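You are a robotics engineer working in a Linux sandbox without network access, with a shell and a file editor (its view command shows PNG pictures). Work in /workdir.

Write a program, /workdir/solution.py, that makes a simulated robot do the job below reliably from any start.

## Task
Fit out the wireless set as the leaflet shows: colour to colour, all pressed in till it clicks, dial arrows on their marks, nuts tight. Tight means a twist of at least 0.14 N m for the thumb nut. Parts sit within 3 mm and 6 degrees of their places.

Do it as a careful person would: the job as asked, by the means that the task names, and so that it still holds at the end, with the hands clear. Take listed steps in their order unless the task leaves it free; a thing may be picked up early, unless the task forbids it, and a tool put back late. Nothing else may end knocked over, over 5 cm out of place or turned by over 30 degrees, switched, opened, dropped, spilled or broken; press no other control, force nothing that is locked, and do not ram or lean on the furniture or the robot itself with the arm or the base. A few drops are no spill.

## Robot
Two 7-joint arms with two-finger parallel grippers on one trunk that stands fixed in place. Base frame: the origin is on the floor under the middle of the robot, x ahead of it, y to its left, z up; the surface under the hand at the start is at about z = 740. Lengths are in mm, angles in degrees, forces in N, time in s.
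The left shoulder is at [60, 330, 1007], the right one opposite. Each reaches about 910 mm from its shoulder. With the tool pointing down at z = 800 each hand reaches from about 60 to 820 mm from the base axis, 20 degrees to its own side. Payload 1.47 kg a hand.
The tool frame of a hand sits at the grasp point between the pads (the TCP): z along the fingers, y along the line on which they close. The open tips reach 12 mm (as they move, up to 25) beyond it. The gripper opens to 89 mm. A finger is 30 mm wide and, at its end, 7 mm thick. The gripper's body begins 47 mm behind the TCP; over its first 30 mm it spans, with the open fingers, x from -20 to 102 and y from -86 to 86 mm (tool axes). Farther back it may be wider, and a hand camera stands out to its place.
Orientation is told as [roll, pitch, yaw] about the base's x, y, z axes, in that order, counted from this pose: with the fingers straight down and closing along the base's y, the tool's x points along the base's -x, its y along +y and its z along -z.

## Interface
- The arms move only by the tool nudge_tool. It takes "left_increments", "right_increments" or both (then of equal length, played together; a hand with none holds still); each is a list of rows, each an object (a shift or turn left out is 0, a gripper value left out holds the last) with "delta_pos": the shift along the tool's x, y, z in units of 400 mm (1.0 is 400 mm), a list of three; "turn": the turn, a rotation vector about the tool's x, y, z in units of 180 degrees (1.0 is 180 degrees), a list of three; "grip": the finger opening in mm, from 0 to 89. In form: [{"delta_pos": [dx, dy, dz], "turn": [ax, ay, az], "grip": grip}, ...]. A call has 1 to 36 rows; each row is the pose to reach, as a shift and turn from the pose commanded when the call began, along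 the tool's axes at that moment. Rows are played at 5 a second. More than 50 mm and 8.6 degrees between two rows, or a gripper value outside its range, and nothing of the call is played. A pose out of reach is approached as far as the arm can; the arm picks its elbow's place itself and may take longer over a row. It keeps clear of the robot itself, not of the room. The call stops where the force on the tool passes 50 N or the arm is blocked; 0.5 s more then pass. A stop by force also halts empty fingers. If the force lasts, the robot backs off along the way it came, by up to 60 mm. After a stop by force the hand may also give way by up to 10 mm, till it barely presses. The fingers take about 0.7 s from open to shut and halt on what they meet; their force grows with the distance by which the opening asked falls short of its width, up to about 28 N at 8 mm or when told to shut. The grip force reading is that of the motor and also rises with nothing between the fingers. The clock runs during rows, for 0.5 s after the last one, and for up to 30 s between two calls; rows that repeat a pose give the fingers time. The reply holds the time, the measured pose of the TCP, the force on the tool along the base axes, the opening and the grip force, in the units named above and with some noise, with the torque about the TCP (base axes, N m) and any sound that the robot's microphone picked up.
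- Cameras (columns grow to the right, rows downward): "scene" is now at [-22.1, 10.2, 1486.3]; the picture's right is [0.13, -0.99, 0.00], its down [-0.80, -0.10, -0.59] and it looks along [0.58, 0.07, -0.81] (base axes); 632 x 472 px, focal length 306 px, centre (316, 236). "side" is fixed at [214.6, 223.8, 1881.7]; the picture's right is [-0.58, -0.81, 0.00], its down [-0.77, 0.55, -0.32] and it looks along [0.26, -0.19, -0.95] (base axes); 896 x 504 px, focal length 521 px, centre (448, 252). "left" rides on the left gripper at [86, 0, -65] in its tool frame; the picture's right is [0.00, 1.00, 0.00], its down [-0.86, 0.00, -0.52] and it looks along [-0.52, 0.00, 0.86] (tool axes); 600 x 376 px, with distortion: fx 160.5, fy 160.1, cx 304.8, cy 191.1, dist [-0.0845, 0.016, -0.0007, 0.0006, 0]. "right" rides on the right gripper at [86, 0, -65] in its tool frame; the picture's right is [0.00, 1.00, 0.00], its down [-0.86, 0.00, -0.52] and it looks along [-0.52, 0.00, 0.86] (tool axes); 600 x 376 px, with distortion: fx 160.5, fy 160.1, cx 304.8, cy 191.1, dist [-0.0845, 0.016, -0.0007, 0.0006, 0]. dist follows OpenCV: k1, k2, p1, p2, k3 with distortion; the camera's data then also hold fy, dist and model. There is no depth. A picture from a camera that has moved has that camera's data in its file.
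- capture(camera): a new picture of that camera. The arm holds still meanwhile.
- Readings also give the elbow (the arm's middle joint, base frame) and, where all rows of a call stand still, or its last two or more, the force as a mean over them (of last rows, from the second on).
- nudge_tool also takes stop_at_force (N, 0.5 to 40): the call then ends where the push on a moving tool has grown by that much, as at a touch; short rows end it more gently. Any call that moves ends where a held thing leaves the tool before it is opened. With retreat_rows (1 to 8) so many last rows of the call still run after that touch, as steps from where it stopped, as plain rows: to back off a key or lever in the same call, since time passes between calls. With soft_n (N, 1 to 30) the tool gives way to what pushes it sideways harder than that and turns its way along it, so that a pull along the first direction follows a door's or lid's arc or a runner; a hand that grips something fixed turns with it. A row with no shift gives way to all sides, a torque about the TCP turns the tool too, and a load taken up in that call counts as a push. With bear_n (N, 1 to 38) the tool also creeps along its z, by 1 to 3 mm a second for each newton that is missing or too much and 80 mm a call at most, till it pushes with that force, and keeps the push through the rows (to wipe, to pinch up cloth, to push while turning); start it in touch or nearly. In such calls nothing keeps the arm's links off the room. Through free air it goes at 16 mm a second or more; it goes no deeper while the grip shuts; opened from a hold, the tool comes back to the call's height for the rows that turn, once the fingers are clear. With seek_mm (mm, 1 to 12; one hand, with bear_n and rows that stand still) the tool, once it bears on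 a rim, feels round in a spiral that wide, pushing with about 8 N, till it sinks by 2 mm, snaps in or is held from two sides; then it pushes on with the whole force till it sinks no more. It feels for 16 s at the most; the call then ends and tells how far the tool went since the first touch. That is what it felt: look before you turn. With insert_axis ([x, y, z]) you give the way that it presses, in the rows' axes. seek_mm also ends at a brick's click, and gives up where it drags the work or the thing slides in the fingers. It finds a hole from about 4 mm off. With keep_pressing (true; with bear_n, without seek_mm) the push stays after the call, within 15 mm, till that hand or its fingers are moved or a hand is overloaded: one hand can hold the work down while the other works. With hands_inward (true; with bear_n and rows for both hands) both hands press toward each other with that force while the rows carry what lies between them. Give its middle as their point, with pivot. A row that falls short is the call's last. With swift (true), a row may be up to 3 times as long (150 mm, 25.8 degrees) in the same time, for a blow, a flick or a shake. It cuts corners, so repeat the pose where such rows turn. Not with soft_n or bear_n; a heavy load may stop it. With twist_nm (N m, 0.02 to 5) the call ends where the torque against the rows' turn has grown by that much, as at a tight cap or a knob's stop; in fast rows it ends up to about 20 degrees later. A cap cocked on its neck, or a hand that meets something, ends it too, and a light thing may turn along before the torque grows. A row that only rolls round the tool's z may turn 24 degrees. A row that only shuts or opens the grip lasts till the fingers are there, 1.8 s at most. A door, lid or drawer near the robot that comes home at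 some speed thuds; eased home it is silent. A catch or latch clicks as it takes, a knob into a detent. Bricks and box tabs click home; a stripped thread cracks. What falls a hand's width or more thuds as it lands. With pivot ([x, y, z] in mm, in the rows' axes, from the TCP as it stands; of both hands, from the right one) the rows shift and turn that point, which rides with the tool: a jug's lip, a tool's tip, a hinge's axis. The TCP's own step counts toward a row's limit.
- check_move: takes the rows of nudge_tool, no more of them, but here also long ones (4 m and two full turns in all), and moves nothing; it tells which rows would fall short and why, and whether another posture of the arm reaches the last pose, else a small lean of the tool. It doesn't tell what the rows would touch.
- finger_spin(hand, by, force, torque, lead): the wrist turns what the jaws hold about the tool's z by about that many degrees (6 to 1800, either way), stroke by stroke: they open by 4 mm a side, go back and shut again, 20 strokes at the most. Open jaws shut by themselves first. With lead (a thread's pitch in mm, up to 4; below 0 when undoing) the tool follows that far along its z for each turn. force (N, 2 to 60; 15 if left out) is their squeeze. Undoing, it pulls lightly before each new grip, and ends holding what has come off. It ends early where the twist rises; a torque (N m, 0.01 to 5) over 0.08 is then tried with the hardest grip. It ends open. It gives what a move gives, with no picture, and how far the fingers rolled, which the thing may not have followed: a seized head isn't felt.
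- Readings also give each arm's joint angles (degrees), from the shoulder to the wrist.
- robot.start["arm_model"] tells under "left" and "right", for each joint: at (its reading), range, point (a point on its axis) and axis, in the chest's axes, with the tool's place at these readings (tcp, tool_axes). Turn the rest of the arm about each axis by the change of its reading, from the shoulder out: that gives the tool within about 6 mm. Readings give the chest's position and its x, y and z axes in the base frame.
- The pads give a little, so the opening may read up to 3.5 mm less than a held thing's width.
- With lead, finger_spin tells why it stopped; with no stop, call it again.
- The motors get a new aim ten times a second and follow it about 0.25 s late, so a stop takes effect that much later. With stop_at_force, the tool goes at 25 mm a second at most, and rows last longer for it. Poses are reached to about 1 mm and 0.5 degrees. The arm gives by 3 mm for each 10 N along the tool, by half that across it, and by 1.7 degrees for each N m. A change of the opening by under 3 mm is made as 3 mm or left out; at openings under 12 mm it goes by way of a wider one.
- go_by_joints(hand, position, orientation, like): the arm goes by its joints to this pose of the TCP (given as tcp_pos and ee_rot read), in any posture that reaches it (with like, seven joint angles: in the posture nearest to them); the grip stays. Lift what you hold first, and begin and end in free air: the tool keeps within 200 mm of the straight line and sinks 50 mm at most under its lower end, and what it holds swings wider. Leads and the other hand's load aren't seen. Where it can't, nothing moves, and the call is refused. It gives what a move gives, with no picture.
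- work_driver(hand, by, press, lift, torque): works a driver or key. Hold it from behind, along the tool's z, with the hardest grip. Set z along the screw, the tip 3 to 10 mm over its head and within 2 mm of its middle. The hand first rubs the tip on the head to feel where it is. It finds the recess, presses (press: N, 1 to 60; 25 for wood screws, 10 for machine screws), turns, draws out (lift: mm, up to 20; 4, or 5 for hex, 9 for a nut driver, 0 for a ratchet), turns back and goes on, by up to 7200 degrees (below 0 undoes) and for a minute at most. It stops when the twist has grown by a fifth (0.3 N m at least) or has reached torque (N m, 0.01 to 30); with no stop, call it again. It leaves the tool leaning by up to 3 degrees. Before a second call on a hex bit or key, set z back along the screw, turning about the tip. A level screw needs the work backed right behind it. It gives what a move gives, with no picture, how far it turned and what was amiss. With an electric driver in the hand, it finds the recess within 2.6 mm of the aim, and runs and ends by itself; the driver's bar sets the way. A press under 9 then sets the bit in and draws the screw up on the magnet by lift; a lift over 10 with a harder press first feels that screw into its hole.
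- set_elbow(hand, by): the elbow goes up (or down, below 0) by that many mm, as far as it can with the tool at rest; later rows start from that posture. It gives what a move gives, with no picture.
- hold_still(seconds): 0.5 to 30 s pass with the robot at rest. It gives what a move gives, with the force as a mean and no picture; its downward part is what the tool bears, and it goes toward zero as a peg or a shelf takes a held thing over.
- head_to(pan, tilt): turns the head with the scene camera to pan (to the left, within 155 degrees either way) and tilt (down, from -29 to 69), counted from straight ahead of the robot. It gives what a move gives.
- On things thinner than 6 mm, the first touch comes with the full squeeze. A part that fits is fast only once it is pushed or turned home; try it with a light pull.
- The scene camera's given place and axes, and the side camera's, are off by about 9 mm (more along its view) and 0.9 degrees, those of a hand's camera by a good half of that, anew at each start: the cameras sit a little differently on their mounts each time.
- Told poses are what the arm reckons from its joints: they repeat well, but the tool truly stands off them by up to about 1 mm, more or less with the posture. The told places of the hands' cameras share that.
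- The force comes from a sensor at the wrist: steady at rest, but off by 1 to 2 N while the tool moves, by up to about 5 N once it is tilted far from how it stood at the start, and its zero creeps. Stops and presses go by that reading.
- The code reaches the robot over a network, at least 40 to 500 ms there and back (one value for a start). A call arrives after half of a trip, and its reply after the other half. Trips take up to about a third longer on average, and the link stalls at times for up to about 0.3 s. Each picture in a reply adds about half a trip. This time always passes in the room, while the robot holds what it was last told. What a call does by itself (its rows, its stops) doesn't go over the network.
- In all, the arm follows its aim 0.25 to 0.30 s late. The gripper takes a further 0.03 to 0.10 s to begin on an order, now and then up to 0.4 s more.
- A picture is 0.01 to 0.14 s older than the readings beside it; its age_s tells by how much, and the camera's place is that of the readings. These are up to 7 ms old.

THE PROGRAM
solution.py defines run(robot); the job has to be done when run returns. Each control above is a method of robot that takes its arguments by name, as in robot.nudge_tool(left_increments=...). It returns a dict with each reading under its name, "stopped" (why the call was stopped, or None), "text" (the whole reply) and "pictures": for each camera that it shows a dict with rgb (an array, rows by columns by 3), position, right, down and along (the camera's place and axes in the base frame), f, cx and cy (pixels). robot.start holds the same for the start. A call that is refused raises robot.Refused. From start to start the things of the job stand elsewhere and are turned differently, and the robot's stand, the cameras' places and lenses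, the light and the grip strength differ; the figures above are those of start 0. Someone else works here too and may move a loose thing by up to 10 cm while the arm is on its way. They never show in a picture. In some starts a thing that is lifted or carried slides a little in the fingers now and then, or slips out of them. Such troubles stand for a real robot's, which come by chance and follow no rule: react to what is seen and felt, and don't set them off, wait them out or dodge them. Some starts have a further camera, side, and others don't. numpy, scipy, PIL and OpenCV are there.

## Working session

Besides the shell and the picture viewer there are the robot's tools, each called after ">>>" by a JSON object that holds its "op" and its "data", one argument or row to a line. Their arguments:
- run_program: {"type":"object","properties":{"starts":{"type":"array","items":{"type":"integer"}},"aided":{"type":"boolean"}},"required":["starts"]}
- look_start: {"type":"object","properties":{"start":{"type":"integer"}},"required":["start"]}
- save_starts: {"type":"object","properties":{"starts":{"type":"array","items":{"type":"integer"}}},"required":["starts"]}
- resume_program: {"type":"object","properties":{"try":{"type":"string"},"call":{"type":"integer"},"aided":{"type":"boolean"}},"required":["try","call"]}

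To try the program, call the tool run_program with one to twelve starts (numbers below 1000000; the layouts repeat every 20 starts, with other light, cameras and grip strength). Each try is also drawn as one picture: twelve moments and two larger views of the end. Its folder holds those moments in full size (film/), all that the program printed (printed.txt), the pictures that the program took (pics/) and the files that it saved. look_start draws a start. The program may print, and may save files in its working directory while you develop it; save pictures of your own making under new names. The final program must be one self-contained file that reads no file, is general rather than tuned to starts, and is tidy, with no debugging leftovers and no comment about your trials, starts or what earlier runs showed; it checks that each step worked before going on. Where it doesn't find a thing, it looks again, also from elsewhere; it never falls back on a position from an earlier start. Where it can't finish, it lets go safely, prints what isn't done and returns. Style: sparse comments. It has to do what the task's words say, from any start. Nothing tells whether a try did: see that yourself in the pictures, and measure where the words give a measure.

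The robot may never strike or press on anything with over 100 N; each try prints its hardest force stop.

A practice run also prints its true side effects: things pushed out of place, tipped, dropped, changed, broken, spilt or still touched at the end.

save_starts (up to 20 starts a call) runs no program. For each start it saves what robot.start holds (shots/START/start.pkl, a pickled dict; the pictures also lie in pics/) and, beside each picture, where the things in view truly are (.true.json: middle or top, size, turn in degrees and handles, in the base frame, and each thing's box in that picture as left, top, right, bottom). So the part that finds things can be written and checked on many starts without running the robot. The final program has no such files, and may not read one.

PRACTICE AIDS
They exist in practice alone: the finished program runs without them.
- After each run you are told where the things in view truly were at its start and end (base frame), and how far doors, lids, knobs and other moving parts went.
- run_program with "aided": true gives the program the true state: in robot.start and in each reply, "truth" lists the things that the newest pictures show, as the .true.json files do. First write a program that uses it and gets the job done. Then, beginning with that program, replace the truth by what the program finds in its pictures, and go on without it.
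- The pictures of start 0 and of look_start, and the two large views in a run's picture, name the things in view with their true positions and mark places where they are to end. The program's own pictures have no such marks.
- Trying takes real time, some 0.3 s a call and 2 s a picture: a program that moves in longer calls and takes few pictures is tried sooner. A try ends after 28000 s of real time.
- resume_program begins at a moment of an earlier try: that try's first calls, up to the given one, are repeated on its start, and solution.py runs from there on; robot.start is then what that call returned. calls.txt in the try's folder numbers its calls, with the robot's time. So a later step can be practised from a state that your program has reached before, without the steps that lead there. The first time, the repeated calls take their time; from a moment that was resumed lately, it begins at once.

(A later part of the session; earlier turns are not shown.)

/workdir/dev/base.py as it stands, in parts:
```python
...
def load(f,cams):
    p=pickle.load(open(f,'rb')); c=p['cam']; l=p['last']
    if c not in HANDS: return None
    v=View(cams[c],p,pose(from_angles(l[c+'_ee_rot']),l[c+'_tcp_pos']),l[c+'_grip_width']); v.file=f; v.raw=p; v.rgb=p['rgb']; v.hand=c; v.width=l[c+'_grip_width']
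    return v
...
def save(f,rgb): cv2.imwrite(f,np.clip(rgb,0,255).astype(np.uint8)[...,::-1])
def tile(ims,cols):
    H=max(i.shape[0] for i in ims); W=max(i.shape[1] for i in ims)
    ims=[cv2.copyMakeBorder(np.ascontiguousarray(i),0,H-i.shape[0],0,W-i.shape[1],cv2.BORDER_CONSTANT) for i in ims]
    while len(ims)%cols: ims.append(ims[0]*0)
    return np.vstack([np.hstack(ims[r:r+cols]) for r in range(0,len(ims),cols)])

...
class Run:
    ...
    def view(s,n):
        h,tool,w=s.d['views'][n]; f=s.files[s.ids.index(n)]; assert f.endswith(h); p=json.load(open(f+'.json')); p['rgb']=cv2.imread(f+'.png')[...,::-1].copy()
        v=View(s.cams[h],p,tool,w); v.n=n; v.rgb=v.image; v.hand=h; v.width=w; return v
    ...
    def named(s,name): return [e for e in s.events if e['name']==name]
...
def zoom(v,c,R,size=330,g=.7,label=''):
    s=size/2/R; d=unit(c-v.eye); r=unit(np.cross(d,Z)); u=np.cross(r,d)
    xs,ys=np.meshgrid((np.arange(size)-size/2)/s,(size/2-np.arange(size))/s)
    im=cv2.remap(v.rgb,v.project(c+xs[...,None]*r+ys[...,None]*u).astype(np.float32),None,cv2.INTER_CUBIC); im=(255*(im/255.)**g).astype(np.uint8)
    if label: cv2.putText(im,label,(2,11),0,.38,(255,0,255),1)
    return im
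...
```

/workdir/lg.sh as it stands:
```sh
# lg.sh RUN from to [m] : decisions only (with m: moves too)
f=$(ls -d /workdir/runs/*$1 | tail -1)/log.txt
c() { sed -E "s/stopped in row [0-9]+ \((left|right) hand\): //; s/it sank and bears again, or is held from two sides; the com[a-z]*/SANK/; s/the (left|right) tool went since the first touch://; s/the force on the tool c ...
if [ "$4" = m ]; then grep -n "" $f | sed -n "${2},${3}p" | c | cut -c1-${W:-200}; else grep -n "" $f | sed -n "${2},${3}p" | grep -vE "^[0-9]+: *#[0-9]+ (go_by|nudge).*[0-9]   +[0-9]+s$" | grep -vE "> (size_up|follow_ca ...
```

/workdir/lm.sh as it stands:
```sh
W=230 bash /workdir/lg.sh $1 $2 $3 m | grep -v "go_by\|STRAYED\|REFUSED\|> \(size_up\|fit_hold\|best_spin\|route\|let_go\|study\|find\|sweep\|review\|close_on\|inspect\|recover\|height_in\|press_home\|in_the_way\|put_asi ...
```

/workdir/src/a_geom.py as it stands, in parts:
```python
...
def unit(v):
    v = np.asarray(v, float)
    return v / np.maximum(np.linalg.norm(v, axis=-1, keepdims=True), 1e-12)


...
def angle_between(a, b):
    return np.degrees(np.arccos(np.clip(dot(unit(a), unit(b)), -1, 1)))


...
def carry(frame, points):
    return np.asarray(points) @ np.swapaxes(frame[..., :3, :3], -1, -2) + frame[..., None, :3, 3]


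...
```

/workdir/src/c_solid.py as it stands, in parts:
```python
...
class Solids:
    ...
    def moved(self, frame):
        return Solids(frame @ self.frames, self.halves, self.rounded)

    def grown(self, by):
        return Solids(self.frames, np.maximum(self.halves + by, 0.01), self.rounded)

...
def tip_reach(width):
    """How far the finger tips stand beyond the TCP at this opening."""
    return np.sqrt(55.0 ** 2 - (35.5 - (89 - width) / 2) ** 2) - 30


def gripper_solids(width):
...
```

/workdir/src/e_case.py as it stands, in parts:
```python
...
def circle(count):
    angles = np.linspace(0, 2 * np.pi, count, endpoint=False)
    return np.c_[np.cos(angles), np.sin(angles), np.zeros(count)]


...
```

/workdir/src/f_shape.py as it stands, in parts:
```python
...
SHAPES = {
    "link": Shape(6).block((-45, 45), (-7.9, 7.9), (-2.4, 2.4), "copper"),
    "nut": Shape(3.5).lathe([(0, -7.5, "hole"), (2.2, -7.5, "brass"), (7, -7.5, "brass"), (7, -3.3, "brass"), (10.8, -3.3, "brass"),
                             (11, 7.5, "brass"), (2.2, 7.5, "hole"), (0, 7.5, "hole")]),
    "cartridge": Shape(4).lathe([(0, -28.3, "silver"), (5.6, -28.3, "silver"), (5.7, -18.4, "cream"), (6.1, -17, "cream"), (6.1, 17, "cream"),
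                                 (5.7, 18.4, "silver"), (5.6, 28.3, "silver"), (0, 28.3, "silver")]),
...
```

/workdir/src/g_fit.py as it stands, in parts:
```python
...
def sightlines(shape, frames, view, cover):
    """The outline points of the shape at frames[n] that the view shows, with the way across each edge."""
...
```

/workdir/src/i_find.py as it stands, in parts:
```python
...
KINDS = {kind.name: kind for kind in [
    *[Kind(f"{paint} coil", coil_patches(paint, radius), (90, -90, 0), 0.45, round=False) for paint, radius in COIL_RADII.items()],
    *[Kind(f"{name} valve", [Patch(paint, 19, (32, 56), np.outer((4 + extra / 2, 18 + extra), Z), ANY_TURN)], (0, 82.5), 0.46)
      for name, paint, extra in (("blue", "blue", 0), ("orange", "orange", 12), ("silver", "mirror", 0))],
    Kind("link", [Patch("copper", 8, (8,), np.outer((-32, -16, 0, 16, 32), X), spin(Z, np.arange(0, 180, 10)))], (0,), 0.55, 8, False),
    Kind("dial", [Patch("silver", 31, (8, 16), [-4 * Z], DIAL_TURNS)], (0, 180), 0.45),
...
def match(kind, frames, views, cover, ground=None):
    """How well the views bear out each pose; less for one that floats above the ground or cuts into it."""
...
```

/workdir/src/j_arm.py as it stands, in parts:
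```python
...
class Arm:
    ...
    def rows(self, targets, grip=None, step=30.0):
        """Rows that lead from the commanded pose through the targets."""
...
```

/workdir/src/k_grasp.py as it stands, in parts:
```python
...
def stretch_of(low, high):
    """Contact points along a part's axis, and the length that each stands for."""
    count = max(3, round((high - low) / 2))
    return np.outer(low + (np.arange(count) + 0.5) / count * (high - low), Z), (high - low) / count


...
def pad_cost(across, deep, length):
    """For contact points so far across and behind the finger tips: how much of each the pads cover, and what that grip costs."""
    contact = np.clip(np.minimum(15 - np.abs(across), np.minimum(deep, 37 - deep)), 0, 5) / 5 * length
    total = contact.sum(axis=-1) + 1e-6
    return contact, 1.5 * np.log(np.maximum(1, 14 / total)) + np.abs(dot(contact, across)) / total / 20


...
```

```bash
cd /workdir && cat src/k_grasp.py; sed -n 612,640p runs/018_start801/log.txt | grep -v "#" | cut -c1-260
```

```text
# ---------------------------------------------------------------- grasps

def stretch_of(low, high):
    """Contact points along a part's axis, and the length that each stands for."""
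    count = max(3, round((high - low) / 2))
    return np.outer(low + (np.arange(count) + 0.5) / count * (high - low), Z), (high - low) / count


def annulus(inner, outer, step):
    points = level_grid(pose(), outer, outer, 0, step).reshape(-1, 3)
    radii = np.linalg.norm(points, axis=1)
    return points[(radii >= inner) & (radii <= outer)][:, (0, 2, 1)], step ** 2 / 8


def grips_of(name):
    """Where the pads can take a part: the turn that brings y onto the closing line, the width, the contact, and a cost."""
    across, endwise, sideways = np.eye(3), spin(X, 90), spin(Z, 90)
    if name == "link":
        return [(across, 16, (np.array([(x, 0, z) for x in range(-44, 45, 4) for z in (-1.5, 0, 1.5)]), 1.6), 0)]
    if name.endswith("coil"):
        radius, (line, length) = COIL_RADII[name.split()[0]], stretch_of(-9, 9)
        return [(sideways, 19, annulus(15, radius - 1, 4), 0)] + [(spin(X, turn), 2 * radius, (line[:, ::-1], length), 0.8 + abs(turn) / 40)
                                                                  for turn in (0, -22, 22, -44, 44)]
    if name.endswith("valve"):
        widest = 31 if name.startswith("orange") else 20
        return [(across, 43.5, (stretch_of(widest - 5, widest + 5)[0], 2.8), 0), (across, 26, stretch_of(-47, -21), 3)]
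    if name.endswith("plug"):
        return [(across, 14, stretch_of(-7, 17), 0), (endwise, 37.7, annulus(0, 3, 1.5), 2)]
    return {"nut": [(across, 21.7, stretch_of(-3.3, 7.5), 0), (across, 14, stretch_of(-7.5, -3.3), 0), (endwise, 15, annulus(2.5, 7, 2), 1)],
            "cartridge": [(across, 12.2, stretch_of(-27, 27), 0)],
            "knob": [(across, 24, stretch_of(-11.3, 10.6), 0), (endwise, 22.8, annulus(3, 11, 3), 1)],
            "dial": [(across, 34.4, stretch_of(-7, 10.3), 0), (across, 61.6, (stretch_of(-11.3, -9.8)[0], 1.5), 2)]}[name]


def grip_risk(tools, fingers, world, place):
    """What it costs that the hand comes near things in these poses; over 50 where it would touch them."""
    close = world.near(place, 135)
    flat = (np.abs(close.frames[:, 2, 2]) > 0.999) & (close.halves[:, 0] > 50) & (close.frames[:, 2, 3] + close.halves[:, 2] < place[2])
    low, near, body = clearance(tools, fingers[:, :16], close[flat]), np.zeros(len(tools)), np.zeros(len(tools))
    up = low > -3
    low[up] = clearance(tools[up], fingers[up], close[flat])
    near[up] = np.minimum(clearance(tools[up], fingers[up], close[~flat]), 4 + low[up])
    body[up] = clearance(tools[up], BODY, (world + TRUNK).near(place, 330))
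    touch = np.maximum(0.7 - np.minimum(low, near), 0) + np.maximum(3 - body, 0)
    return np.maximum(2 - low, 0) / 2 + (np.maximum(5 - near, 0) / 3) ** 2 + (np.maximum(15 - body, 0) / 10) ** 2 + 50 * (touch > 0) + 8 * touch


def pad_cost(across, deep, length):
    """For contact points so far across and behind the finger tips: how much of each the pads cover, and what that grip costs."""
    contact = np.clip(np.minimum(15 - np.abs(across), np.minimum(deep, 37 - deep)), 0, 5) / 5 * length
    total = contact.sum(axis=-1) + 1e-6
    return contact, 1.5 * np.log(np.maximum(1, 14 / total)) + np.abs(dot(contact, across)) / total / 20


class Grasps:
    """The tool poses in which a kind of part can be held, in the part's frame; each stands for all its copies about z."""
    GAP = 3.0

    def __init__(self, kind):
        self.copies = pose(spin(Z, np.arange(0, 360, 15 if kind.round else 180)))
        grips, rows = grips_of(kind.name), []
        for way, ((turn, width, (points, length), extra), lean) in enumerate(itertools.product(grips, range(0, 360, 15))):
            rot, fingers, found = spin(Y, lean) @ TOOL_DOWN, finger_spheres(width), []
            across, deep = points @ rot[:, 0], points @ rot[:, 2]
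            middle = points.mean(axis=0) * (width != 37.7) @ rot[:, 0]
            for aside, depth in itertools.product(np.arange(-40, 41, 4), (2.5, 3.5, 5, 7, 9, 12, 16, 21, 28)):
                contact, cost = pad_cost(across - middle - aside, deep.min() + depth - deep, length)
                if contact.sum() > 0.9:
                    origin = rot @ (middle + aside, 0, deep.min() + depth - tip_reach(width))
                    centre = turn @ (contact @ points) / contact.sum()
                    cost += extra + np.linalg.norm(centre) / 50 + abs(depth - 16) / 100
                    found.append((cost, pose(turn @ rot, turn @ origin), width, way, centre, depth))
            gaps_left = clearance(np.array([row[1] for row in found]), np.r_[fingers, BODY[:6]], kind.shape.solids) if found else []
            found = sorted((row for row, gap in zip(found, gaps_left) if gap > -0.7), key=lambda row: row[0])
            firsts = np.unique([row[5] for row in found], return_index=True)[1]
            rows += [row[:5] for k, row in enumerate(found) if k in firsts or k % (1 + len(found) // 22) == 0]
        self.cost, self.frames, self.width, self.way, self.centre = (np.array(column) for column in zip(*rows))
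        self.fingers = np.array([np.r_[finger_spheres(width)[:8], finger_spheres(width + 2 * self.GAP)] for width in self.width])
        self.leaders = np.unique(self.way, return_index=True)[1]
        self.way = np.searchsorted(self.way[self.leaders], self.way)

    def frame(self, index):
        copy, k = np.divmod(index, len(self.frames))
        return self.copies[copy] @ self.frames[k]

    def judge(self, frame, world, arms, steepest=95.0, ease=60.0):
        """The cost of each grasp [arm, copy, grasp] with the part at this frame, tilts costing more the less the ease."""
        tools = (frame @ self.copies)[:, None] @ self.frames[self.leaders]
        tilt, place = angle_between(tools[..., :3, 2], -Z), frame[:3, 3]
        world, ways = world.near(place, 700), np.full((len(arms),) + tilt.shape, np.inf)
        free = tilt <= steepest
        free[free] = clearance(tools[free], BODY, (world + TRUNK).near(place, 330)) > -15
        for k, arm in enumerate(arms):
            ways[k][free] = arm.reach(shifted(tools[free], 45 * Z), world, spare=12)[0] + (tilt[free] / ease) ** 2
        cost = ways[:, :, self.way] + self.cost
        copy, k = np.nonzero(np.isfinite(cost).any(axis=0))
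        risk = grip_risk((frame @ self.copies)[copy] @ self.frames[k], self.fingers[k], world, place)
        cost[:, copy, k] += np.where(risk < 50, risk, np.inf)
        return cost

    def apart(self, first, second):
        """How far two grippers keep from each other when they hold the part by these grasps."""
        relative = inverse(self.frame(first)) @ self.frame(second)
        first, second = np.broadcast_arrays(first % len(self.frames), second % len(self.frames))
        gap = np.full(len(relative), -1.0)
        for width in np.unique(self.width[first]):
            pick = (self.width[first] == width) & (relative[:, 2, 2] < 0.3)
            hand = gripper_solids(width) + gripper_solids(width + 10)[1:] + balls(BODY[6:, :3], BODY[6:, 3])
            gap[pick] = clearance(relative[pick], self.fingers[second[pick], :24], hand[:9])
            pick &= gap > 1.5
            gap[pick] = np.minimum(clearance(relative[pick], self.fingers[second[pick]], hand), clearance(relative[pick], BODY, hand) / 3)
        return gap

    def hand_over(self, taking, giving, dice):
        """The cheapest pair of grasps, out of these two tables of costs, in which two hands can hold the part at once."""
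        options = []
        for table in (taking, giving):
            ranks = (table + dice.uniform(0, 0.3, table.shape)).argsort(axis=0).argsort(axis=0)
            options.append(np.flatnonzero(np.isfinite(table) & (ranks < 4)))
        if not (len(options[0]) and len(options[1])):
            return np.inf, None, None
        first, second = (dice.choice(option, 6000) for option in options)
        for sweep in range(5):
            gap = self.apart(first, second)
            cost = np.where(gap > 1.8, taking.flat[first] + giving.flat[second] + (np.maximum(6 - gap, 0) / 3) ** 2, np.inf)
            best = cost.min(), first[cost.argmin()], second[cost.argmin()]
            if np.isinf(best[0]):
                break
            first, second = np.broadcast_arrays(*((options[0], best[2]) if sweep % 2 else (best[1], options[1])))
        return best


  > size_up <red plug [312.5 334.8 746.9] z[  7 100   2] x47 s=0.63 | T-off [-0.5 -0.8  0.1] yaw=-178.0 tilt=89> [v452 v455 v458]
  < size_up True <red plug [311.7 333.6 746.9] z[11 99  2] x156 s=0.71 | T-off [0.3 0.4 0.1] yaw=-178.0 tilt=89> cpu 0.3
  > size_up <blue plug [352.7 277.5 746.9] z[-97  26   2] x-177 s=0.70 | T-off [-0.7 -0.5  0.1] yaw=-100.0 tilt=89> [v452 v455 v458]
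  < size_up True <blue plug [350.5 276.7 746.9] z[-96  29   2] x146 s=0.74 | T-off [1.5 0.3 0.1] yaw=-100.0 tilt=89> cpu 0.3
 < inspect [v452 v455 v458] <red plug [311.7 333.6 746.9] z[11 99  2] x156 s=0.71 | T-off [0.3 0.4 0.1] yaw=-178.0 tilt=89> cpu 1.3
 > route <red plug [311.7 333.6 746.9] z[11 99  2] x156 s=0.71 | T-off [0.3 0.4 0.1] yaw=-178.0 tilt=89> seat red plug True
 < route move 8.3 ['grip left w14 [-20.6   1.1   8.7] z[ 50  -3 -87] x177'] -> [471.8 294.8 839.2] z[  0   0 100] x-177 SEAT cpu 1.3
 > close_on <red plug [311.7 333.6 746.9] z[11 99  2] x156 s=0.71 | T-off [0.3 0.4 0.1] yaw=-178.0 tilt=89> grip left w14 [-20.6   1.1   8.7] z[ 50  -3 -87] x177
 < close_on  cpu 0.1
 > insert left <red plug [312.3 334.7 802.3] z[11 99  2] x158 s=0.71 | T-off [-0.3 -0.7 -0.3] yaw=-178.0 tilt=89> seat red plug arr(24, 4, 4)
  > study_hold left <red plug [472.3 294.6 862.4] z[  0   0 100] x48 s=0.71 | T-off [-0.3  1.4 -0.4] yaw=-146.0 tilt=0>
   > fit_hold left <red plug [472.3 294.6 862.4] z[  0   0 100] x48 s=0.71 | T-off [-0.3  1.4 -0.4] yaw=-146.0 tilt=0> [v472]
   < fit_hold [[473.  295.3 863.7] z[-50 -50  71] x49 0.38 0.34] cpu 0.0
  < study_hold [545.3 129.    0. ] z[  0   0 100] x-90 cpu 0.1
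```

```bash
cd /workdir && cat > dev/t104.py <<'E'
import re,glob,numpy as np,collections
S=collections.Counter(); rows=[]
def vec(s): return np.array(s.split(),float)
for f in sorted(glob.glob('runs/01[4568]_*/log.txt')):
    L=open(f).read().split('\n')
    for i,l in enumerate(L):
        if '> feel_in' in l and 'valve' not in l:
            kind=re.search(r'<([a-z ]+) \[',l)[1].split()[-1]
            home=vec(re.findall(r'\[([-\d. ]+)\] z',l)[-1]); j=i
            while '< feel_in' not in L[j] and '! feel_in' not in L[j]: j+=1
            if '!' in L[j][:6]: continue
            b=[x for x in L[i:j] if 'bear_n' in x][0]; txt=b.split('}')[1]
            how='snap' if 'snap' in txt or 'click' in txt else 'SANK' if 'sank and' in txt else re.sub(r'[-\d.]+','',txt)[:70]
            m=re.search(r'<[a-z ]+ \[([-\d. ]+)\]',L[j]); end=vec(m[1]) if m else home*np.nan; ok='True' in L[j][:22]
            k=j+1; clicked=None; F=0
            if '> push' in L[k]:
                clicked=False
                while '< push' not in L[k]:
                    k+=1; clicked|='snap' in L[k] or 'click' in L[k]
                    mm=re.search(r'F \[([-\d. ]+)\]',L[k]); F=max(F,vec(mm[1])[2]) if mm else F
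            S[kind,how,ok,clicked]+=1; off=end-home
            T=re.search(r'T-off (\[[^\]]*\]) yaw=\S+ tilt=(\d+)',L[j])
            rows.append((kind,how,ok,clicked,np.linalg.norm(off[:2]),off[2],F,f[5:17],i,T and T[2],L[k].strip()[:12] if clicked is not None else ''))
for k,v in sorted(S.items(),key=str): print(k,v)
for kind in ('plug','coil','cartridge','knob','dial'):
    g=np.array([r[4:7] for r in rows if r[0]==kind and r[3]]); print(kind,len(g),'xy,z,F pct',np.percentile(g,[0,10,50,90,100],axis=0).T.round(1).tolist())
for r in rows:
    if r[3] is False: print(r[0],r[1][:10],'xy %.1f z %.1f F %.0f'%r[4:7],*r[7:])
E
python dev/t104.py
```

```text
('cartridge', "  ['the right tool went since the first touch: [, , ]'] s", True, True) 3
('cartridge', 'SANK', True, False) 1
('cartridge', 'SANK', True, True) 26
('cartridge', 'snap', True, None) 19
('coil', "  ['the left tool went since the first touch: [, , ]', 'stops so far: ", False, None) 7
('coil', "  ['the left tool went since the first touch: [, , ]', 'stops so far: ", True, False) 1
('coil', "  ['the left tool went since the first touch: [, , ]', 'stops so far: ", True, True) 15
('coil', "  ['the left tool went since the first touch: [, , ]'] s", False, None) 1
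('coil', "  ['the left tool went since the first touch: [, , ]'] s", True, True) 46
('coil', "  ['the right tool went since the first touch: [, , ]', 'stops so far:", False, None) 2
('coil', "  ['the right tool went since the first touch: [, , ]', 'stops so far:", True, True) 15
('coil', "  ['the right tool went since the first touch: [, , ]'] s", True, False) 1
('coil', "  ['the right tool went since the first touch: [, , ]'] s", True, True) 51
('coil', 'SANK', False, None) 6
('coil', 'SANK', True, False) 2
('coil', 'SANK', True, True) 14
('coil', 'snap', True, None) 2
('dial', "  ['the left tool went since the first touch: [, , ]', 'stops so far: ", True, True) 2
('dial', "  ['the left tool went since the first touch: [, , ]'] s", True, True) 6
('dial', "  ['the right tool went since the first touch: [, , ]'] s", True, True) 17
('dial', 'SANK', True, True) 60
('dial', 'snap', True, None) 11
('knob', "  ['the left tool went since the first touch: [, , ]'] s", True, False) 2
('knob', 'SANK', True, False) 2
('knob', 'SANK', True, True) 60
('knob', 'snap', True, None) 33
('link', "  ['the left tool went since the first touch: [, , ]'] s", True, None) 6
('link', "  ['the right tool went since the first touch: [, , ]'] s", True, None) 6
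('link', 'SANK', False, None) 2
('link', 'SANK', True, None) 40
('nut', "  ['the left tool went since the first touch: [, , ]', 'stops so far: ", False, None) 12
('nut', "  ['the left tool went since the first touch: [, , ]'] s", False, None) 18
('nut', "  ['the left tool went since the first touch: [, , ]'] s", True, None) 5
('nut', "  ['the right tool went since the first touch: [, , ]', 'stops so far:", True, None) 1
('nut', "  ['the right tool went since the first touch: [, , ]'] s", False, None) 3
('nut', "  ['the right tool went since the first touch: [, , ]'] s", True, None) 2
('nut', 'SANK', False, None) 3
('nut', 'SANK', True, None) 88
('plug', "  ['the left tool went since the first touch: [, , ]', 'stops so far: ", True, False) 2
('plug', "  ['the left tool went since the first touch: [, , ]', 'stops so far: ", True, True) 5
('plug', "  ['the left tool went since the first touch: [, , ]'] s", True, False) 1
('plug', "  ['the left tool went since the first touch: [, , ]'] s", True, True) 12
('plug', "  ['the right tool went since the first touch: [, , ]', 'stops so far:", True, False) 1
('plug', "  ['the right tool went since the first touch: [, , ]', 'stops so far:", True, True) 6
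('plug', "  ['the right tool went since the first touch: [, , ]'] s", True, True) 22
('plug', 'SANK', False, None) 17
('plug', 'SANK', True, False) 8
('plug', 'SANK', True, True) 64
('plug', 'snap', True, None) 33
plug 109 xy,z,F pct [[0.2, 0.5, 1.2, 2.4, 4.3], [-0.6, 0.9, 2.4, 4.2, 5.3], [9.8, 12.6, 17.1, 23.0, 26.5]]
coil 141 xy,z,F pct [[0.1, 0.6, 1.5, 2.2, 3.9], [-0.9, 0.4, 1.2, 2.8, 4.9], [9.3, 16.0, 23.4, 28.8, 37.2]]
cartridge 29 xy,z,F pct [[0.3, 0.4, 1.0, 1.3, 2.3], [-0.3, 1.6, 2.8, 3.6, 4.0], [14.3, 15.3, 17.8, 30.3, 36.9]]
knob 60 xy,z,F pct [[0.1, 0.3, 0.7, 1.7, 2.8], [-1.8, 0.3, 0.9, 1.4, 1.9], [13.3, 16.2, 21.0, 28.0, 30.4]]
dial 85 xy,z,F pct [[0.0, 0.3, 1.0, 1.8, 3.2], [-0.7, 0.2, 1.1, 2.5, 5.5], [16.0, 19.7, 25.7, 33.2, 36.4]]
knob SANK xy 1.1 z 0.9 F 43 014_start503 356 1 < push 8.40 
plug SANK xy 3.1 z -3.5 F 39 014_start509 714 20 < push 13.80
plug SANK xy 1.7 z 2.1 F 44 014_start510 826 4 < push 2.80 
coil   ['the ri xy 1.5 z 0.3 F 14 014_start510 995 12 < push 15.80
plug SANK xy 2.1 z 2.6 F 43 014_start517 1157 4 < push 3.70 
coil SANK xy 2.6 z -2.4 F 15 014_start519 1118 15 < push 14.00
plug SANK xy 1.3 z 1.3 F 42 015_start601 714 4 < push 1.20 
plug SANK xy 4.2 z -0.9 F 25 015_start605 790 16 < push 0.10 
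plug SANK xy 4.7 z -0.1 F 26 015_start605 830 14 < push 0.00 
coil SANK xy 3.0 z 3.2 F 36 015_start609 937 5 < push 5.90 
plug   ['the le xy 1.1 z 3.6 F 49 016_start710 655 3 < push 7.00 
knob SANK xy 0.5 z -0.6 F 44 016_start717 490 1 < push 0.20 
knob   ['the le xy 0.9 z -0.5 F 49 016_start717 520 1 < push 0.10 
knob   ['the le xy 1.5 z -0.5 F 50 016_start717 547 1 < push 0.10 
plug SANK xy 1.1 z 2.4 F 44 018_start801 640 2 < push 2.10 
cartridge SANK xy 0.4 z 2.4 F 40 018_start803 325 6 < push 7.60 
plug   ['the le xy 4.8 z -5.2 F 48 018_start803 927 20 < push 0.10 
plug   ['the le xy 2.6 z -2.5 F 42 018_start803 1008 178 < push 2.00 
plug   ['the ri xy 1.7 z -1.3 F 27 018_start805 823 23 < push 0.10 
plug SANK xy 1.0 z 0.5 F 27 018_start805 850 22 < push 0.20 
coil   ['the le xy 2.8 z 3.1 F 38 018_start805 1349 3 < push 25.90
```

```bash
cd /workdir && cat > dev/t105.py <<'E'
exec(open('/workdir/dev/base.py').read())
import re
rows=[]
for d in sorted(glob.glob('/workdir/runs/01[4568]_*')):
    ev=pickle.load(open(d+'/events.pkl','rb'))['events']; L=open(d+'/log.txt').read().split('\n')
    ins=[e for e in ev if e['name']=='insert' and 'plug' in e['args'][1][1]]
    starts=[i for i,l in enumerate(L) if '> insert' in l and 'plug' in l]
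    for e,i in zip(ins,starts):
        a=e['args'][0]; hold=a[4]; pts,ln=stretch_of(-7,17); P=carry(hold,pts); c,_=pad_cost(P[:,0],tip_reach(14)-P[:,2],ln)
        j=i
        while not re.match(r' *[<!] insert',L[j]): j+=1
        F=[l for l in L[i:j] if '> feel_in' in l]
        if not F: continue
        k=i
        while '> advance' not in L[k]: k-=1
        ho=any('> hand_over' in l for l in L[k:i])
        m=re.search(r'T-off \[([^\]]*)\] yaw=\S+ tilt=(\d+)',F[0]); off=np.array(m[1].split(),float)
        fh=[re.findall(r'(\d\.\d\d) (\d\.\d\d)\]',l) for l in L[i:j] if '< fit_hold' in l][0][0]
        rows.append((d[-3:],i,ho,angle_between(hold[:3,2],-Z),c.sum(),np.linalg.norm(off[:2]),int(m[2]),len(F)==1 and 'insert True' in L[j],float(fh[0]),float(fh[1]),a[3]))
R=rows
print(len(R),sum(r[7] for r in R))
for ho in (0,1):
    for lo,hi in ((0,6),(6,10),(10,14),(14,30)):
        g=[r for r in R if r[2]==ho and lo<=r[4]<hi]
        if g: print('handover',ho,'contact',lo,hi,'n',len(g),'ok',sum(r[7] for r in g),'tilt err',np.percentile([r[6] for r in g],[50,90,100]),'xy',np.percentile([r[5] for r in g],[50,90,100]))
for lo,hi in ((0,20),(20,40),(40,50),(50,70)):
    g=[r for r in R if lo<=r[3]<hi]; print('hand tilt',lo,hi,len(g),sum(r[7] for r in g))
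for r in R:
    if not r[7] or r[6]>5 or r[5]>2: print(r[0],r[1],'H' if r[2] else '-','hand %.0f contact %.1f xy %.1f tilt %d'%r[3:7],r[7],r[8:])
E
python dev/t105.py
```

```text
156 139
handover 0 contact 0 6 n 48 ok 41 tilt err [1. 1. 9.] xy [0.87 1.52 3.3 ]
handover 0 contact 6 10 n 2 ok 2 tilt err [1.  1.8 2. ] xy [1.57 2.1  2.24]
handover 0 contact 10 14 n 2 ok 1 tilt err [ 88.5 159.3 177. ] xy [1.46 2.54 2.82]
handover 0 contact 14 30 n 1 ok 1 tilt err [1. 1. 1.] xy [0.82 0.82 0.82]
handover 1 contact 0 6 n 28 ok 25 tilt err [1. 1. 9.] xy [0.71 1.73 2.56]
handover 1 contact 6 10 n 9 ok 8 tilt err [ 1.  3. 11.] xy [0.95 1.37 1.6 ]
handover 1 contact 10 14 n 62 ok 57 tilt err [ 1.  2. 19.] xy [0.79 1.44 2.67]
handover 1 contact 14 30 n 4 ok 4 tilt err [0.5 1.7 2. ] xy [0.41 0.48 0.51]
hand tilt 0 20 68 64
hand tilt 20 40 36 28
hand tilt 40 50 40 36
hand tilt 50 70 12 11
509 690 H hand 15 contact 7.8 xy 0.8 tilt 11 False (0.25, 0.19, 13.6)
510 806 - hand 30 contact 4.0 xy 1.2 tilt 1 False (0.36, 0.19, 12.9)
517 1134 - hand 45 contact 3.8 xy 0.9 tilt 1 False (0.46, 0.26, 13.7)
601 705 - hand 30 contact 4.0 xy 0.8 tilt 0 False (0.39, 0.27, 13.3)
605 769 H hand 30 contact 13.4 xy 0.8 tilt 13 False (0.59, 0.29, 13.1)
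618 625 H hand 30 contact 3.7 xy 0.4 tilt 1 False (0.58, 0.52, 13.6)
702 672 H hand 0 contact 3.6 xy 2.6 tilt 9 False (0.44, 0.19, 13.7)
703 1059 H hand 45 contact 10.2 xy 1.5 tilt 0 False (0.61, 0.61, 13.7)
706 776 H hand 0 contact 10.4 xy 1.0 tilt 19 False (0.41, 0.25, 14.1)
707 752 H hand 0 contact 10.4 xy 2.4 tilt 13 True (0.6, 0.6, 13.6)
710 646 - hand 45 contact 3.8 xy 0.4 tilt 1 False (0.6, 0.55, 13.6)
711 730 H hand 30 contact 3.7 xy 0.5 tilt 1 False (0.68, 0.67, 13.7)
714 1865 - hand 60 contact 6.0 xy 2.2 tilt 2 True (0.58, 0.26, 13.6)
801 631 - hand 30 contact 4.0 xy 0.5 tilt 0 False (0.38, 0.34, 13.2)
803 876 - hand 60 contact 3.8 xy 1.1 tilt 1 False (0.43, 0.37, 14.1)
803 988 - hand 0 contact 12.4 xy 2.8 tilt 177 False (0.27, 0.15, 13.7)
805 768 H hand 30 contact 13.4 xy 2.7 tilt 11 False (0.67, 0.39, 13.5)
805 945 - hand 45 contact 3.8 xy 3.3 tilt 9 False (0.79, 0.33, 13.5)
813 706 H hand 30 contact 11.8 xy 1.2 tilt 1 False (0.46, 0.4, 13.7)
819 775 H hand 30 contact 3.7 xy 2.2 tilt 1 True (0.51, 0.41, 13.4)
```

```bash
cd /workdir && cat > dev/t106.py <<'E'
# held part in fit_hold events with outside views: kept (green) and fitted (magenta)
exec(open('/workdir/dev/base.py').read())
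ims=[]
for spec in sys.argv[1:]:
    run,n=spec.split(':'); r=Run(run); e=[e for e in r.named('fit_hold') if e['n0']>=int(n) and len(e['args'][1])>1][0]; a=e['args'][0]; f=a[2]@a[4]; row=[]
    for _,k in e['args'][1]:
        v=r.view(k); c=f[:3,3]; R=KINDS[a[5][1]].size*1.7; size=250; im=zoom(v,c,R,size,label=f'{run[-3:]} v{k} d{np.linalg.norm(v.eye-c):.0f}')
        d=unit(c-v.eye); rr=unit(np.cross(d,Z)); u=np.cross(rr,d)
        def mark(P,col,rad):
            P=P-v.eye; P=P/(P@d)[:,None]*np.linalg.norm(c-v.eye)
            for x,y in zip(P@rr,P@u): cv2.circle(im,(int(16*(size/2+x*size/2/R)),int(16*(size/2-y*size/2/R))),rad,col,-1,cv2.LINE_AA,4)
        cover=gripper_solids(a[3]).grown(.5).moved(a[2])
        mark(sightlines(SHAPES[a[5][1]],f[None],v,cover)[1],(0,255,0),10)
        mark(sightlines(SHAPES[a[5][1]],e['result'][0][None],v,cover)[1],(255,0,255),10)
        row.append(im)
    ims+=row+[row[0]*0]*(3-len(row))
save('/tmp/a.png',tile(ims,6))
E
python dev/t106.py 018_start801:483 018_start801:496 018_start803:650 018_start805:560 018_start805:580 018_start805:606 016_start706:600 015_start605:600
```

```text
(no output)
```

View /tmp/a.png

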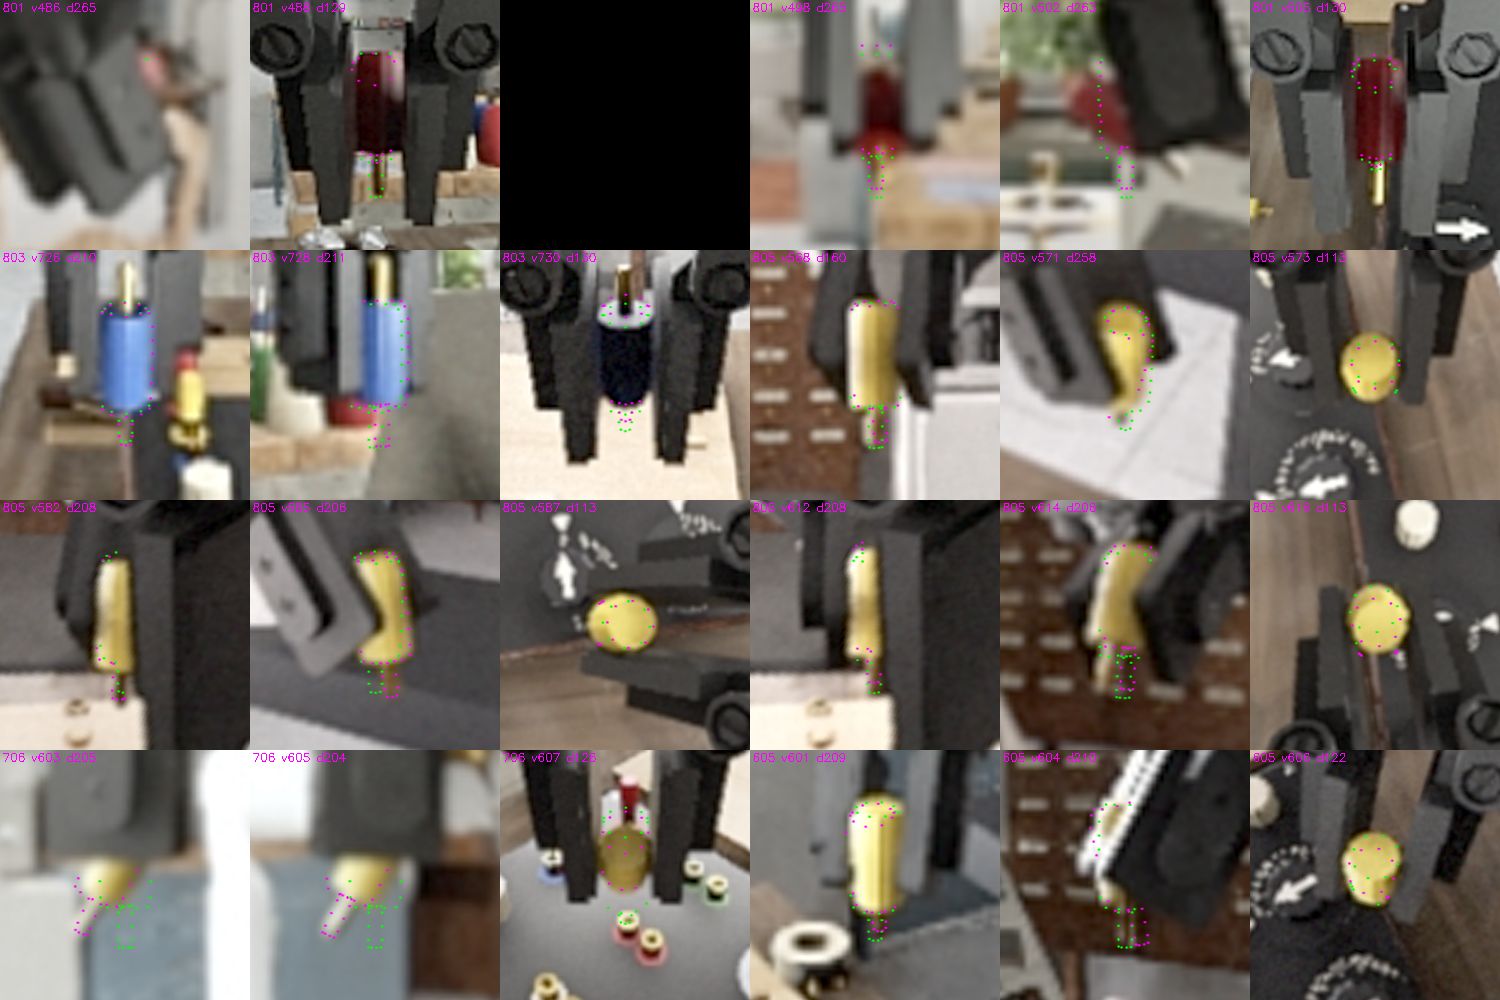

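```bash
cd /workdir
for a in "804 445 600" "815 395 560"; do set -- $a; echo "=== $1"; C=190 bash lm.sh 018_start$1 $2 $3 "s/seat [a-z]*//; s/\[stops so.*//" | grep "knob\|#.*saf\|#.* g [1-7]" | grep -v "> \|! adv\|! close\|! insp\|size_up"; done | head -60
```

```text
=== 804
462: < inspect [v359 v362 v365 v368 v371] <knob [769.1 -114.8 752 ] z[-10 -99 0] x-6 s=0.49 | T-off [-94.1 -4.2 15 ] yaw=149.0 tilt=0>
468:  #375 r t=981 [755.2 -113.3 800.5] [-0 30 174] F [-0.8 0.2 0 ] g 42.8
469:  #376 r t=983 [757 -112.3 798.2] [-0 30 174] g 42.8 {saf: 7}  FORCE asked;  
470:  #377 r t=984 [756.6 -113.8 798.6] [-0 30 174] F [-0.5 0.3 0 ] g 42.8
471:  #378 r t=985 [746.5 -114.2 821.4] [0 30 174] g 42.8
472:  #379 r t=986 [748.3 -112.8 820.2] [0 30 174] g 42.8
473:  ~ the knob was not caught
501: < inspect [v390 v393 v396 v399 v402] <knob [772.1 -114.5 752 ] z[-8 -100 0] x-5 s=0.51 | T-off [-97.1 -4.5 15 ] yaw=149.0 tilt=0>
507:  #406 r t=1038 [761.5 -102 793.8] [-15 -0 85] F [-3.5 0.1 5.4] g 36.8
508:  #407 r t=1039 [761.7 -102.6 792.1] [-15 -0 85] g 36.4 {saf: 7}  FORCE asked;  
509:  #408 r t=1040 [760.4 -102.3 792.3] [-15 -0 85] g 36.4
510:  #409 r t=1042 [756 -100.9 814.5] [-15 0 85] g 36.4
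511:  ~ the knob was not caught
542: < inspect [v421 v424 v427 v431 v435] <knob [781.2 -115.9 755.2] z[-55 72 42] x137 s=0.49 | T-off [-106.2 -3.1 11.8] yaw=149.0 tilt=0>
548:  #439 r t=1103 [763 -105 795.3] [-15 19 116] g 30.0
549:  #440 r t=1105 [766.3 -105 791 ] [-15 19 116] g 29.6 {saf: 7}  FORCE asked;  
550:  #441 r t=1106 [765.5 -106.6 790.2] [-15 19 116] g 30.0
551:  #442 r t=1108 [753.8 -101.7 815.5] [-14 19 116] g 30.0
552:  ~ the knob was not caught
=== 815
398:  #316 l t=871 [461.3 529.1 849.6] [-0 -60 120] g 43.2
403:  #318 l t=872 [461.3 529.1 849.9] [-0 -60 120] g 43.2
404:  #319 l t=873 [461.6 529.3 838.3] [-0 -60 120] g 43.2 {saf: 4}  
405:  #320 l t=876 [461.2 529.4 830.8] [-0 -60 120] g 43.2 {saf: 3}  FORCE asked;  
407:   #321 l t=877 [461.2 529.4 830.8] [-0 -60 120] g 57.3
408:   #322 l t=878 [464.6 524.7 839.2] [-0 -60 120] g 57.3
409:   #323 l t=880 [474.1 507.1 874.3] [-0 -60 120] g 57.3
412:< advance  <knob [755.7 678 751.9] z[100 -1 0] x89 s=0.47 | T-off [-235.7 -453 80.1] yaw=-27.0 tilt=0>
443:  < seek_near  <knob [754 672.8 752 ] z[2 -100 0] x-179 s=0.49 | T-off [-234 -447.8 80 ] yaw=-27.0 tilt=0>
444:  ~ the knob was not where it had been seen
488:  < seek_near  <knob [753.7 677.8 752 ] z[-2 100 0] x1 s=0.53 | T-off [-233.7 -452.8 80 ] yaw=-27.0 tilt=0>
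489:  ~ the knob was not where it had been seen
517: < inspect [v404 v407 v410 v412 v415] <knob [752.1 673 752 ] z[1 -100 0] x0 s=0.44 | T-off [-232.1 -448 80 ] yaw=-27.0 tilt=0>
524:  #420 l t=1059 [730.7 672.5 796.9] [0 45 -180] g 42.9
525:  #421 l t=1061 [740 673.3 776.5] [-0 45 -180] g 42.9 {saf: 7}  
527:  #423 l t=1064 [740 673.3 776.5] [-0 45 -180] g 43.2
528:  #424 l t=1066 [720.1 673 816.6] [-0 45 -180] F [-0.4 0.5 0 ] g 43.2
529:  ~ the knob was not caught
```

```bash
cd /workdir && cat > dev/t107.py <<'E'
import re,glob,numpy as np,collections
S=collections.defaultdict(lambda:([],[]))
for f in sorted(glob.glob('runs/01[568]_*/log.txt')):
    L=open(f).read().split('\n')
    for i,l in enumerate(L):
        if '< inspect' in l:
            m=re.search(r'<([a-z ]+) \[([^\]]*)\].* s=([\d.]+) \| T-off \[([^\]]*)\]',l)
            if m and 'valve' not in m[1]:
                off=np.array(m[4].split(),float); k=m[1] if 'cream' in m[1] else m[1].split()[-1]
                bad=np.linalg.norm(off)>(19 if 'coil' in k else 6)
                S[k][bad].append((float(m[3]),f[14:17]+':'+str(i),int(np.linalg.norm(off))))
for k,(g,b) in S.items():
    print(k,len(g),np.percentile([x[0] for x in g],[0,3,10,50]).round(2),'low',[x[:2] for x in sorted(g)[:4]]); print('    bad',sorted(b)[::-1][:22])
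E
python dev/t107.py | sed "s/'//g; s/, /,/g" | cut -c1-520; sed -n '129,234p' src/i_find.py
```

```text
def best_views(views, place, cover, count):
    seeing = [view for view in views if view.shows(place[None] + 6 * Z, cover)[0]]
    return sorted(seeing, key=lambda view: np.linalg.norm(view.eye - place))[:count]


def hole_depth(frame, views, cover):
    """Above zero if the middle of a knob's underside looks darker than the ring about it, below zero if it looks plain."""
    middles, ring = carry(frame, np.r_[circle(6) * 1.2, [0 * Z]] - 11.3 * Z), carry(frame, circle(12) * 6.5 - 11.3 * Z)
    total = 0.0
    for view in views:
        facing = dot(unit(middles[-1] - view.eye), frame[:3, 2])
        if facing > 0.4 and view.shows(middles - frame[:3, 2], cover).all():
            dark = np.percentile(view.tones(view.project(ring))[0], 30) - view.tones(view.project(middles))[0].min()
            total += np.clip(dark - 0.2, -0.2, 0.4) * (facing * 150 / np.linalg.norm(middles[-1] - view.eye)) ** 2
    return total


def polish(kind, frames, views, cover, ground):
    """The best pose near these or their reverses, free or resting squarely, and its match."""
    free = refine(kind.shape, np.r_[frames, frames @ kind.flip], views, (4, 3, 2, 1.5), cover)
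    square = refine(kind.shape, settled(kind, free, ground), views, (3, 2, 1.5), cover, LEVEL)
    frames, props = np.r_[free, square], np.sum(ground.distances(carry(free, kind.shape.hull)).min(axis=1) < 2.5, axis=1)
    scores = match(kind, frames, views, cover, ground)
    pick = np.argmax(scores * np.r_[np.where(props > 1, 0.95, 0.8), np.ones(len(square))])
    best = frames[pick]
    if kind.name == "knob" and hole_depth(best @ REVERSE, views, cover) > hole_depth(best, views, cover):
        best = best @ REVERSE
    return best, scores[pick]


def fit_at(kind, patch, place, views, cover, ground):
    """The best pose of a kind of part whose patch is near this place, and its match."""
    cover, ground = cover.near(place, 130), ground.near(place, 80)
    views = best_views(views, place, cover, 6)
    if len(views) < 2:
        return pose(pos=place), 0.0
    frames = np.concatenate([pose(patch.turns, place - patch.turns @ anchor) for anchor in patch.anchors])
    frames = shifted(frames, np.outer(np.clip(-gaps(kind, frames, ground), -10, 10), Z))
    rough = skin_score(kind.shape, frames, views[:3], cover) + edge_score(kind.shape, frames, views[:3], cover, slack=2.5)
    rough /= 1 + (np.minimum(gaps(kind, frames, ground), 0) / 12) ** 2
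    frames = refine(kind.shape, frames[np.argsort(-rough)[:12]], views, (patch.radius / 4 + 4, 5, 4), cover)
    return polish(kind, frames[np.argsort(-match(kind, frames, views, cover, ground))[:3]], views, cover, ground)


def stands_out(layer, patch, step):
    """How much more of the paint lies within the patch's outline than about it and in its hole."""
    size = round(1.5 * patch.radius / step) + 1
    radii = np.hypot(*np.mgrid[-size:size + 1, -size:size + 1]) * step
    inner = ramp(patch.radius - radii, step) * ramp(radii - patch.hole, step) if patch.hole else ramp(patch.radius - radii, step)
    outer = ramp(radii - patch.radius - step, step) * (radii <= size * step) + 4 * (radii < patch.hole - step)
    return cv2.filter2D(layer, -1, inner / inner.sum() - outer / outer.sum())


def leads(kinds, views, room, low, high, step=4):
    """For each kind, the patches that stand out between the bounds, with their places, best first."""
    def on_wood(eye, points):
        behind = eye + (points - eye) * ((eye[2] - TABLE) / (eye[2] - points[:, 2:]))
        return (room.inside(behind) & (CASE.moved(room.case).distance(behind + 20 * Z) > 0)) | (points[:, 2] > PANEL)

    grid = level_grid(pose(pos=[*(low + high)[:2] / 2, 0]), *(high - low)[:2] / 2, 0, step)
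    grid[..., 2] = room.level(grid)
    likely = (grid[..., 2] <= high[2]) * np.where(room.back.distance(grid + Z) > 0, 1, 0.3)
    wanted, layers = {(height, patch.paint) for kind in kinds for patch in kind.patches for height in patch.heights}, {}
    for height, group in itertools.groupby(sorted(wanted), key=lambda item: item[0]):
        paints = [paint for _, paint in group]
        volume, weight = blend(views, grid + height * Z, painted(*paints), room.blocks().grown(-1), 340, on_wood)
        layers.update({(paint, height): volume[..., k] * (weight > 0.3) for k, paint in enumerate(paints)})
    found = {kind: [] for kind in kinds}
    for kind in kinds:
        for patch in kind.patches:
            score = np.array([stands_out(layers[patch.paint, height], patch, step) * likely for height in patch.heights])
            span = round(2 * patch.radius / step) + 1
            peaks = (score == ndimage.maximum_filter(score, (3, span, span))) & (score > 0.1)
            places = (grid + np.array(patch.heights)[:, None, None, None] * Z)[peaks]
            found[kind] += [(value, patch, place) for value, place in zip(score[peaks], places)]
    return {kind: [item[1:] for item in sorted(items, key=lambda item: -item[0])] for kind, items in found.items()}


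def find_parts(parts, others, views, room, low, high):
    """Give each of the parts the pose between the bounds that matches best: the sure ones first, then the doubtful and those at the edge."""
    kinds, missing = [kind for kind in KINDS.values() if any(part.kind is kind for part in parts)], list(parts)
    waiting, fits = leads(kinds, views, room, low, high), []
    taken, ground = union(part.solids for part in others), room.ground()

    def accept(kind, frame, score):
        nonlocal taken
        part = next((part for part in missing if part.kind is kind), None)
        if part and room.inside(frame[:3, 3], -8) and gaps(kind, frame, taken) > -4 and taken.distance(frame[:3, 3]) > 0:
            part.frame, part.score = frame, score
            taken += part.solids
            missing.remove(part)

    for tries in (2, 3, 5):
        for kind in kinds:
            for _ in range(tries):
                waiting[kind] = [(patch, place) for patch, place in waiting[kind] if taken.distance(place) > 2]
                if waiting[kind] and any(part.kind is kind for part in missing):
                    frame, score = fit_at(kind, *waiting[kind].pop(0), views, ground.grown(-1) + taken, ground + taken)
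                    fits.append((kind, frame, score * belief(kind, frame, room)))
                    if fits[-1][2] > kind.sure and room.inside(frame[:3, 3], 10):
                        accept(*fits.pop())
    for kind, frame, score in sorted(fits, key=lambda fit: -fit[2] / fit[0].sure):
        if score > 0.65 * kind.sure:
            accept(kind, frame, score)

Traceback (most recent call last):
  File "/workdir/dev/t107.py", line 11, in <module>
    S[k][bad].append((float(m[3]),f[14:17]+':'+str(i),int(np.linalg.norm(off))))
    ~~~~^^^^^
TypeError: tuple indices must be integers or slices, not numpy.bool
```

```bash
cd /workdir && sed -i 's/S\[k\]\[bad\]/S[k][int(bad)]/' dev/t107.py && python dev/t107.py | sed "s/'//g; s/, /,/g" | cut -c1-520; sed -n '1,75p' src/i_find.py | cut -c1-200
```

```text
inspect 563 [0.32 0.45 0.5  0.63] low [(0.32,805:1531),(0.32,805:2301),(0.39,803:591),(0.41,703:962)]
    bad [(0.72,612:2260,13),(0.7,815:1065,13),(0.7,808:707,13),(0.7,615:110,13),(0.7,606:910,13),(0.7,600:578,54),(0.69,815:1115,13),(0.69,706:1167,13),(0.68,615:1402,13),(0.68,605:1180,13),(0.67,615:1351,13),(0.67,612:2161,13),(0.67,601:1050,13),(0.66,819:866,13),(0.66,817:716,13),(0.66,808:755,13),(0.66,719:871,13),(0.66,703:1329,13),(0.66,615:1301,13),(0.66,608:792,13),(0.66,608:744,13),(0.66,606:862,13)]
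# ---------------------------------------------------------------- finding the parts

@dataclass(eq=False)
class Patch:
    """How a part shows from above: a spot or ring of one paint, its heights, its places on the part, and the part's likely turns."""
    paint: str
    radius: float
    heights: tuple
    anchors: list
    turns: np.ndarray
    hole: float = 0.0


@dataclass(eq=False)
class Kind:
    """A kind of part: its patches, the tilts at which it rests, a match that leaves no doubt, and how high a holder may carry it."""
    name: str
    patches: list
    rests: tuple
    sure: float
    raised: float = 0.0
    round: bool = True

    @property
    def shape(self):
        return SHAPES[self.name]

    @property
    def sort(self):
        return self.name.split()[-1]

    @property
    def keyed(self):
        return self.sort in ("dial", "valve")

    @property
    def size(self):
        return np.linalg.norm(self.shape.hull, axis=1).max()

    @property
    def flip(self):
        """The half turn that swaps the part's ends and keeps its patch in place."""
        return shifted(REVERSE, 2 * np.mean(self.patches[0].anchors, axis=0))

    @cached_property
    def grasps(self):
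        return Grasps(self)


def spun(turns, step):
    return (turns[:, None] @ spin(Z, np.arange(0, 360, step))).reshape(-1, 3, 3)


def coil_patches(paint, radius):
    return [Patch(paint, radius, (16, 32), [0 * Z], spun(resting_turns((0, 25, 55), 24), 30) @ spin(Y, 90), 14),
            Patch(paint, 15, (56,), [(radius - 8) * Z], spin(Z, np.arange(0, 180, 12)))]


REVERSE = pose(spin(Y, 180))
ANY_TURN = resting_turns((0, 22, 45, 68, 90, 112, 135, 158, 180), 22)
DIAL_TURNS = np.r_[spun(resting_turns((0, 22), 25), 24), resting_turns((70, 130, 180), 30)]
KINDS = {kind.name: kind for kind in [
    *[Kind(f"{paint} coil", coil_patches(paint, radius), (90, -90, 0), 0.45, round=False) for paint, radius in COIL_RADII.items()],
    *[Kind(f"{name} valve", [Patch(paint, 19, (32, 56), np.outer((4 + extra / 2, 18 + extra), Z), ANY_TURN)], (0, 82.5), 0.46)
      for name, paint, extra in (("blue", "blue", 0), ("orange", "orange", 12), ("silver", "mirror", 0))],
    Kind("link", [Patch("copper", 8, (8,), np.outer((-32, -16, 0, 16, 32), X), spin(Z, np.arange(0, 180, 10)))], (0,), 0.55, 8, False),
    Kind("dial", [Patch("silver", 31, (8, 16), [-4 * Z], DIAL_TURNS)], (0, 180), 0.45),
    *[Kind(f"{paint} plug", [Patch(paint, 8, (8,), np.outer((0, 5, 10), Z), ANY_TURN)], (89, 180), 0.55) for paint, _, _ in PLUG_SOCKETS],
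    Kind("nut", [Patch("brass", 10, (8,), [3 * Z], resting_turns((0, 45, 90, 135, 180), 45))], (0, 46, 90, 180), 0.55),
    Kind("knob", [Patch("cream", 12, (16,), [0 * Z], resting_turns((0, 45, 90, 135, 180), 30))], (0, 90, 180), 0.58),
    Kind("cartridge", [Patch("cream", 7, (8,), np.outer((-14, -7, 0, 7, 14), Z), resting_turns((90,), 12))], (90,), 0.5, 4)]}

HOLDERS = {"link": union(box((15 * side, 21 * side), (-15, 15), (-10, -2.4)) for side in (-1, 1)),
           "cartridge": union(box((-3, 10), (-10, 10), (17 * side, 29 * side)) for side in (-1, 1))}
```

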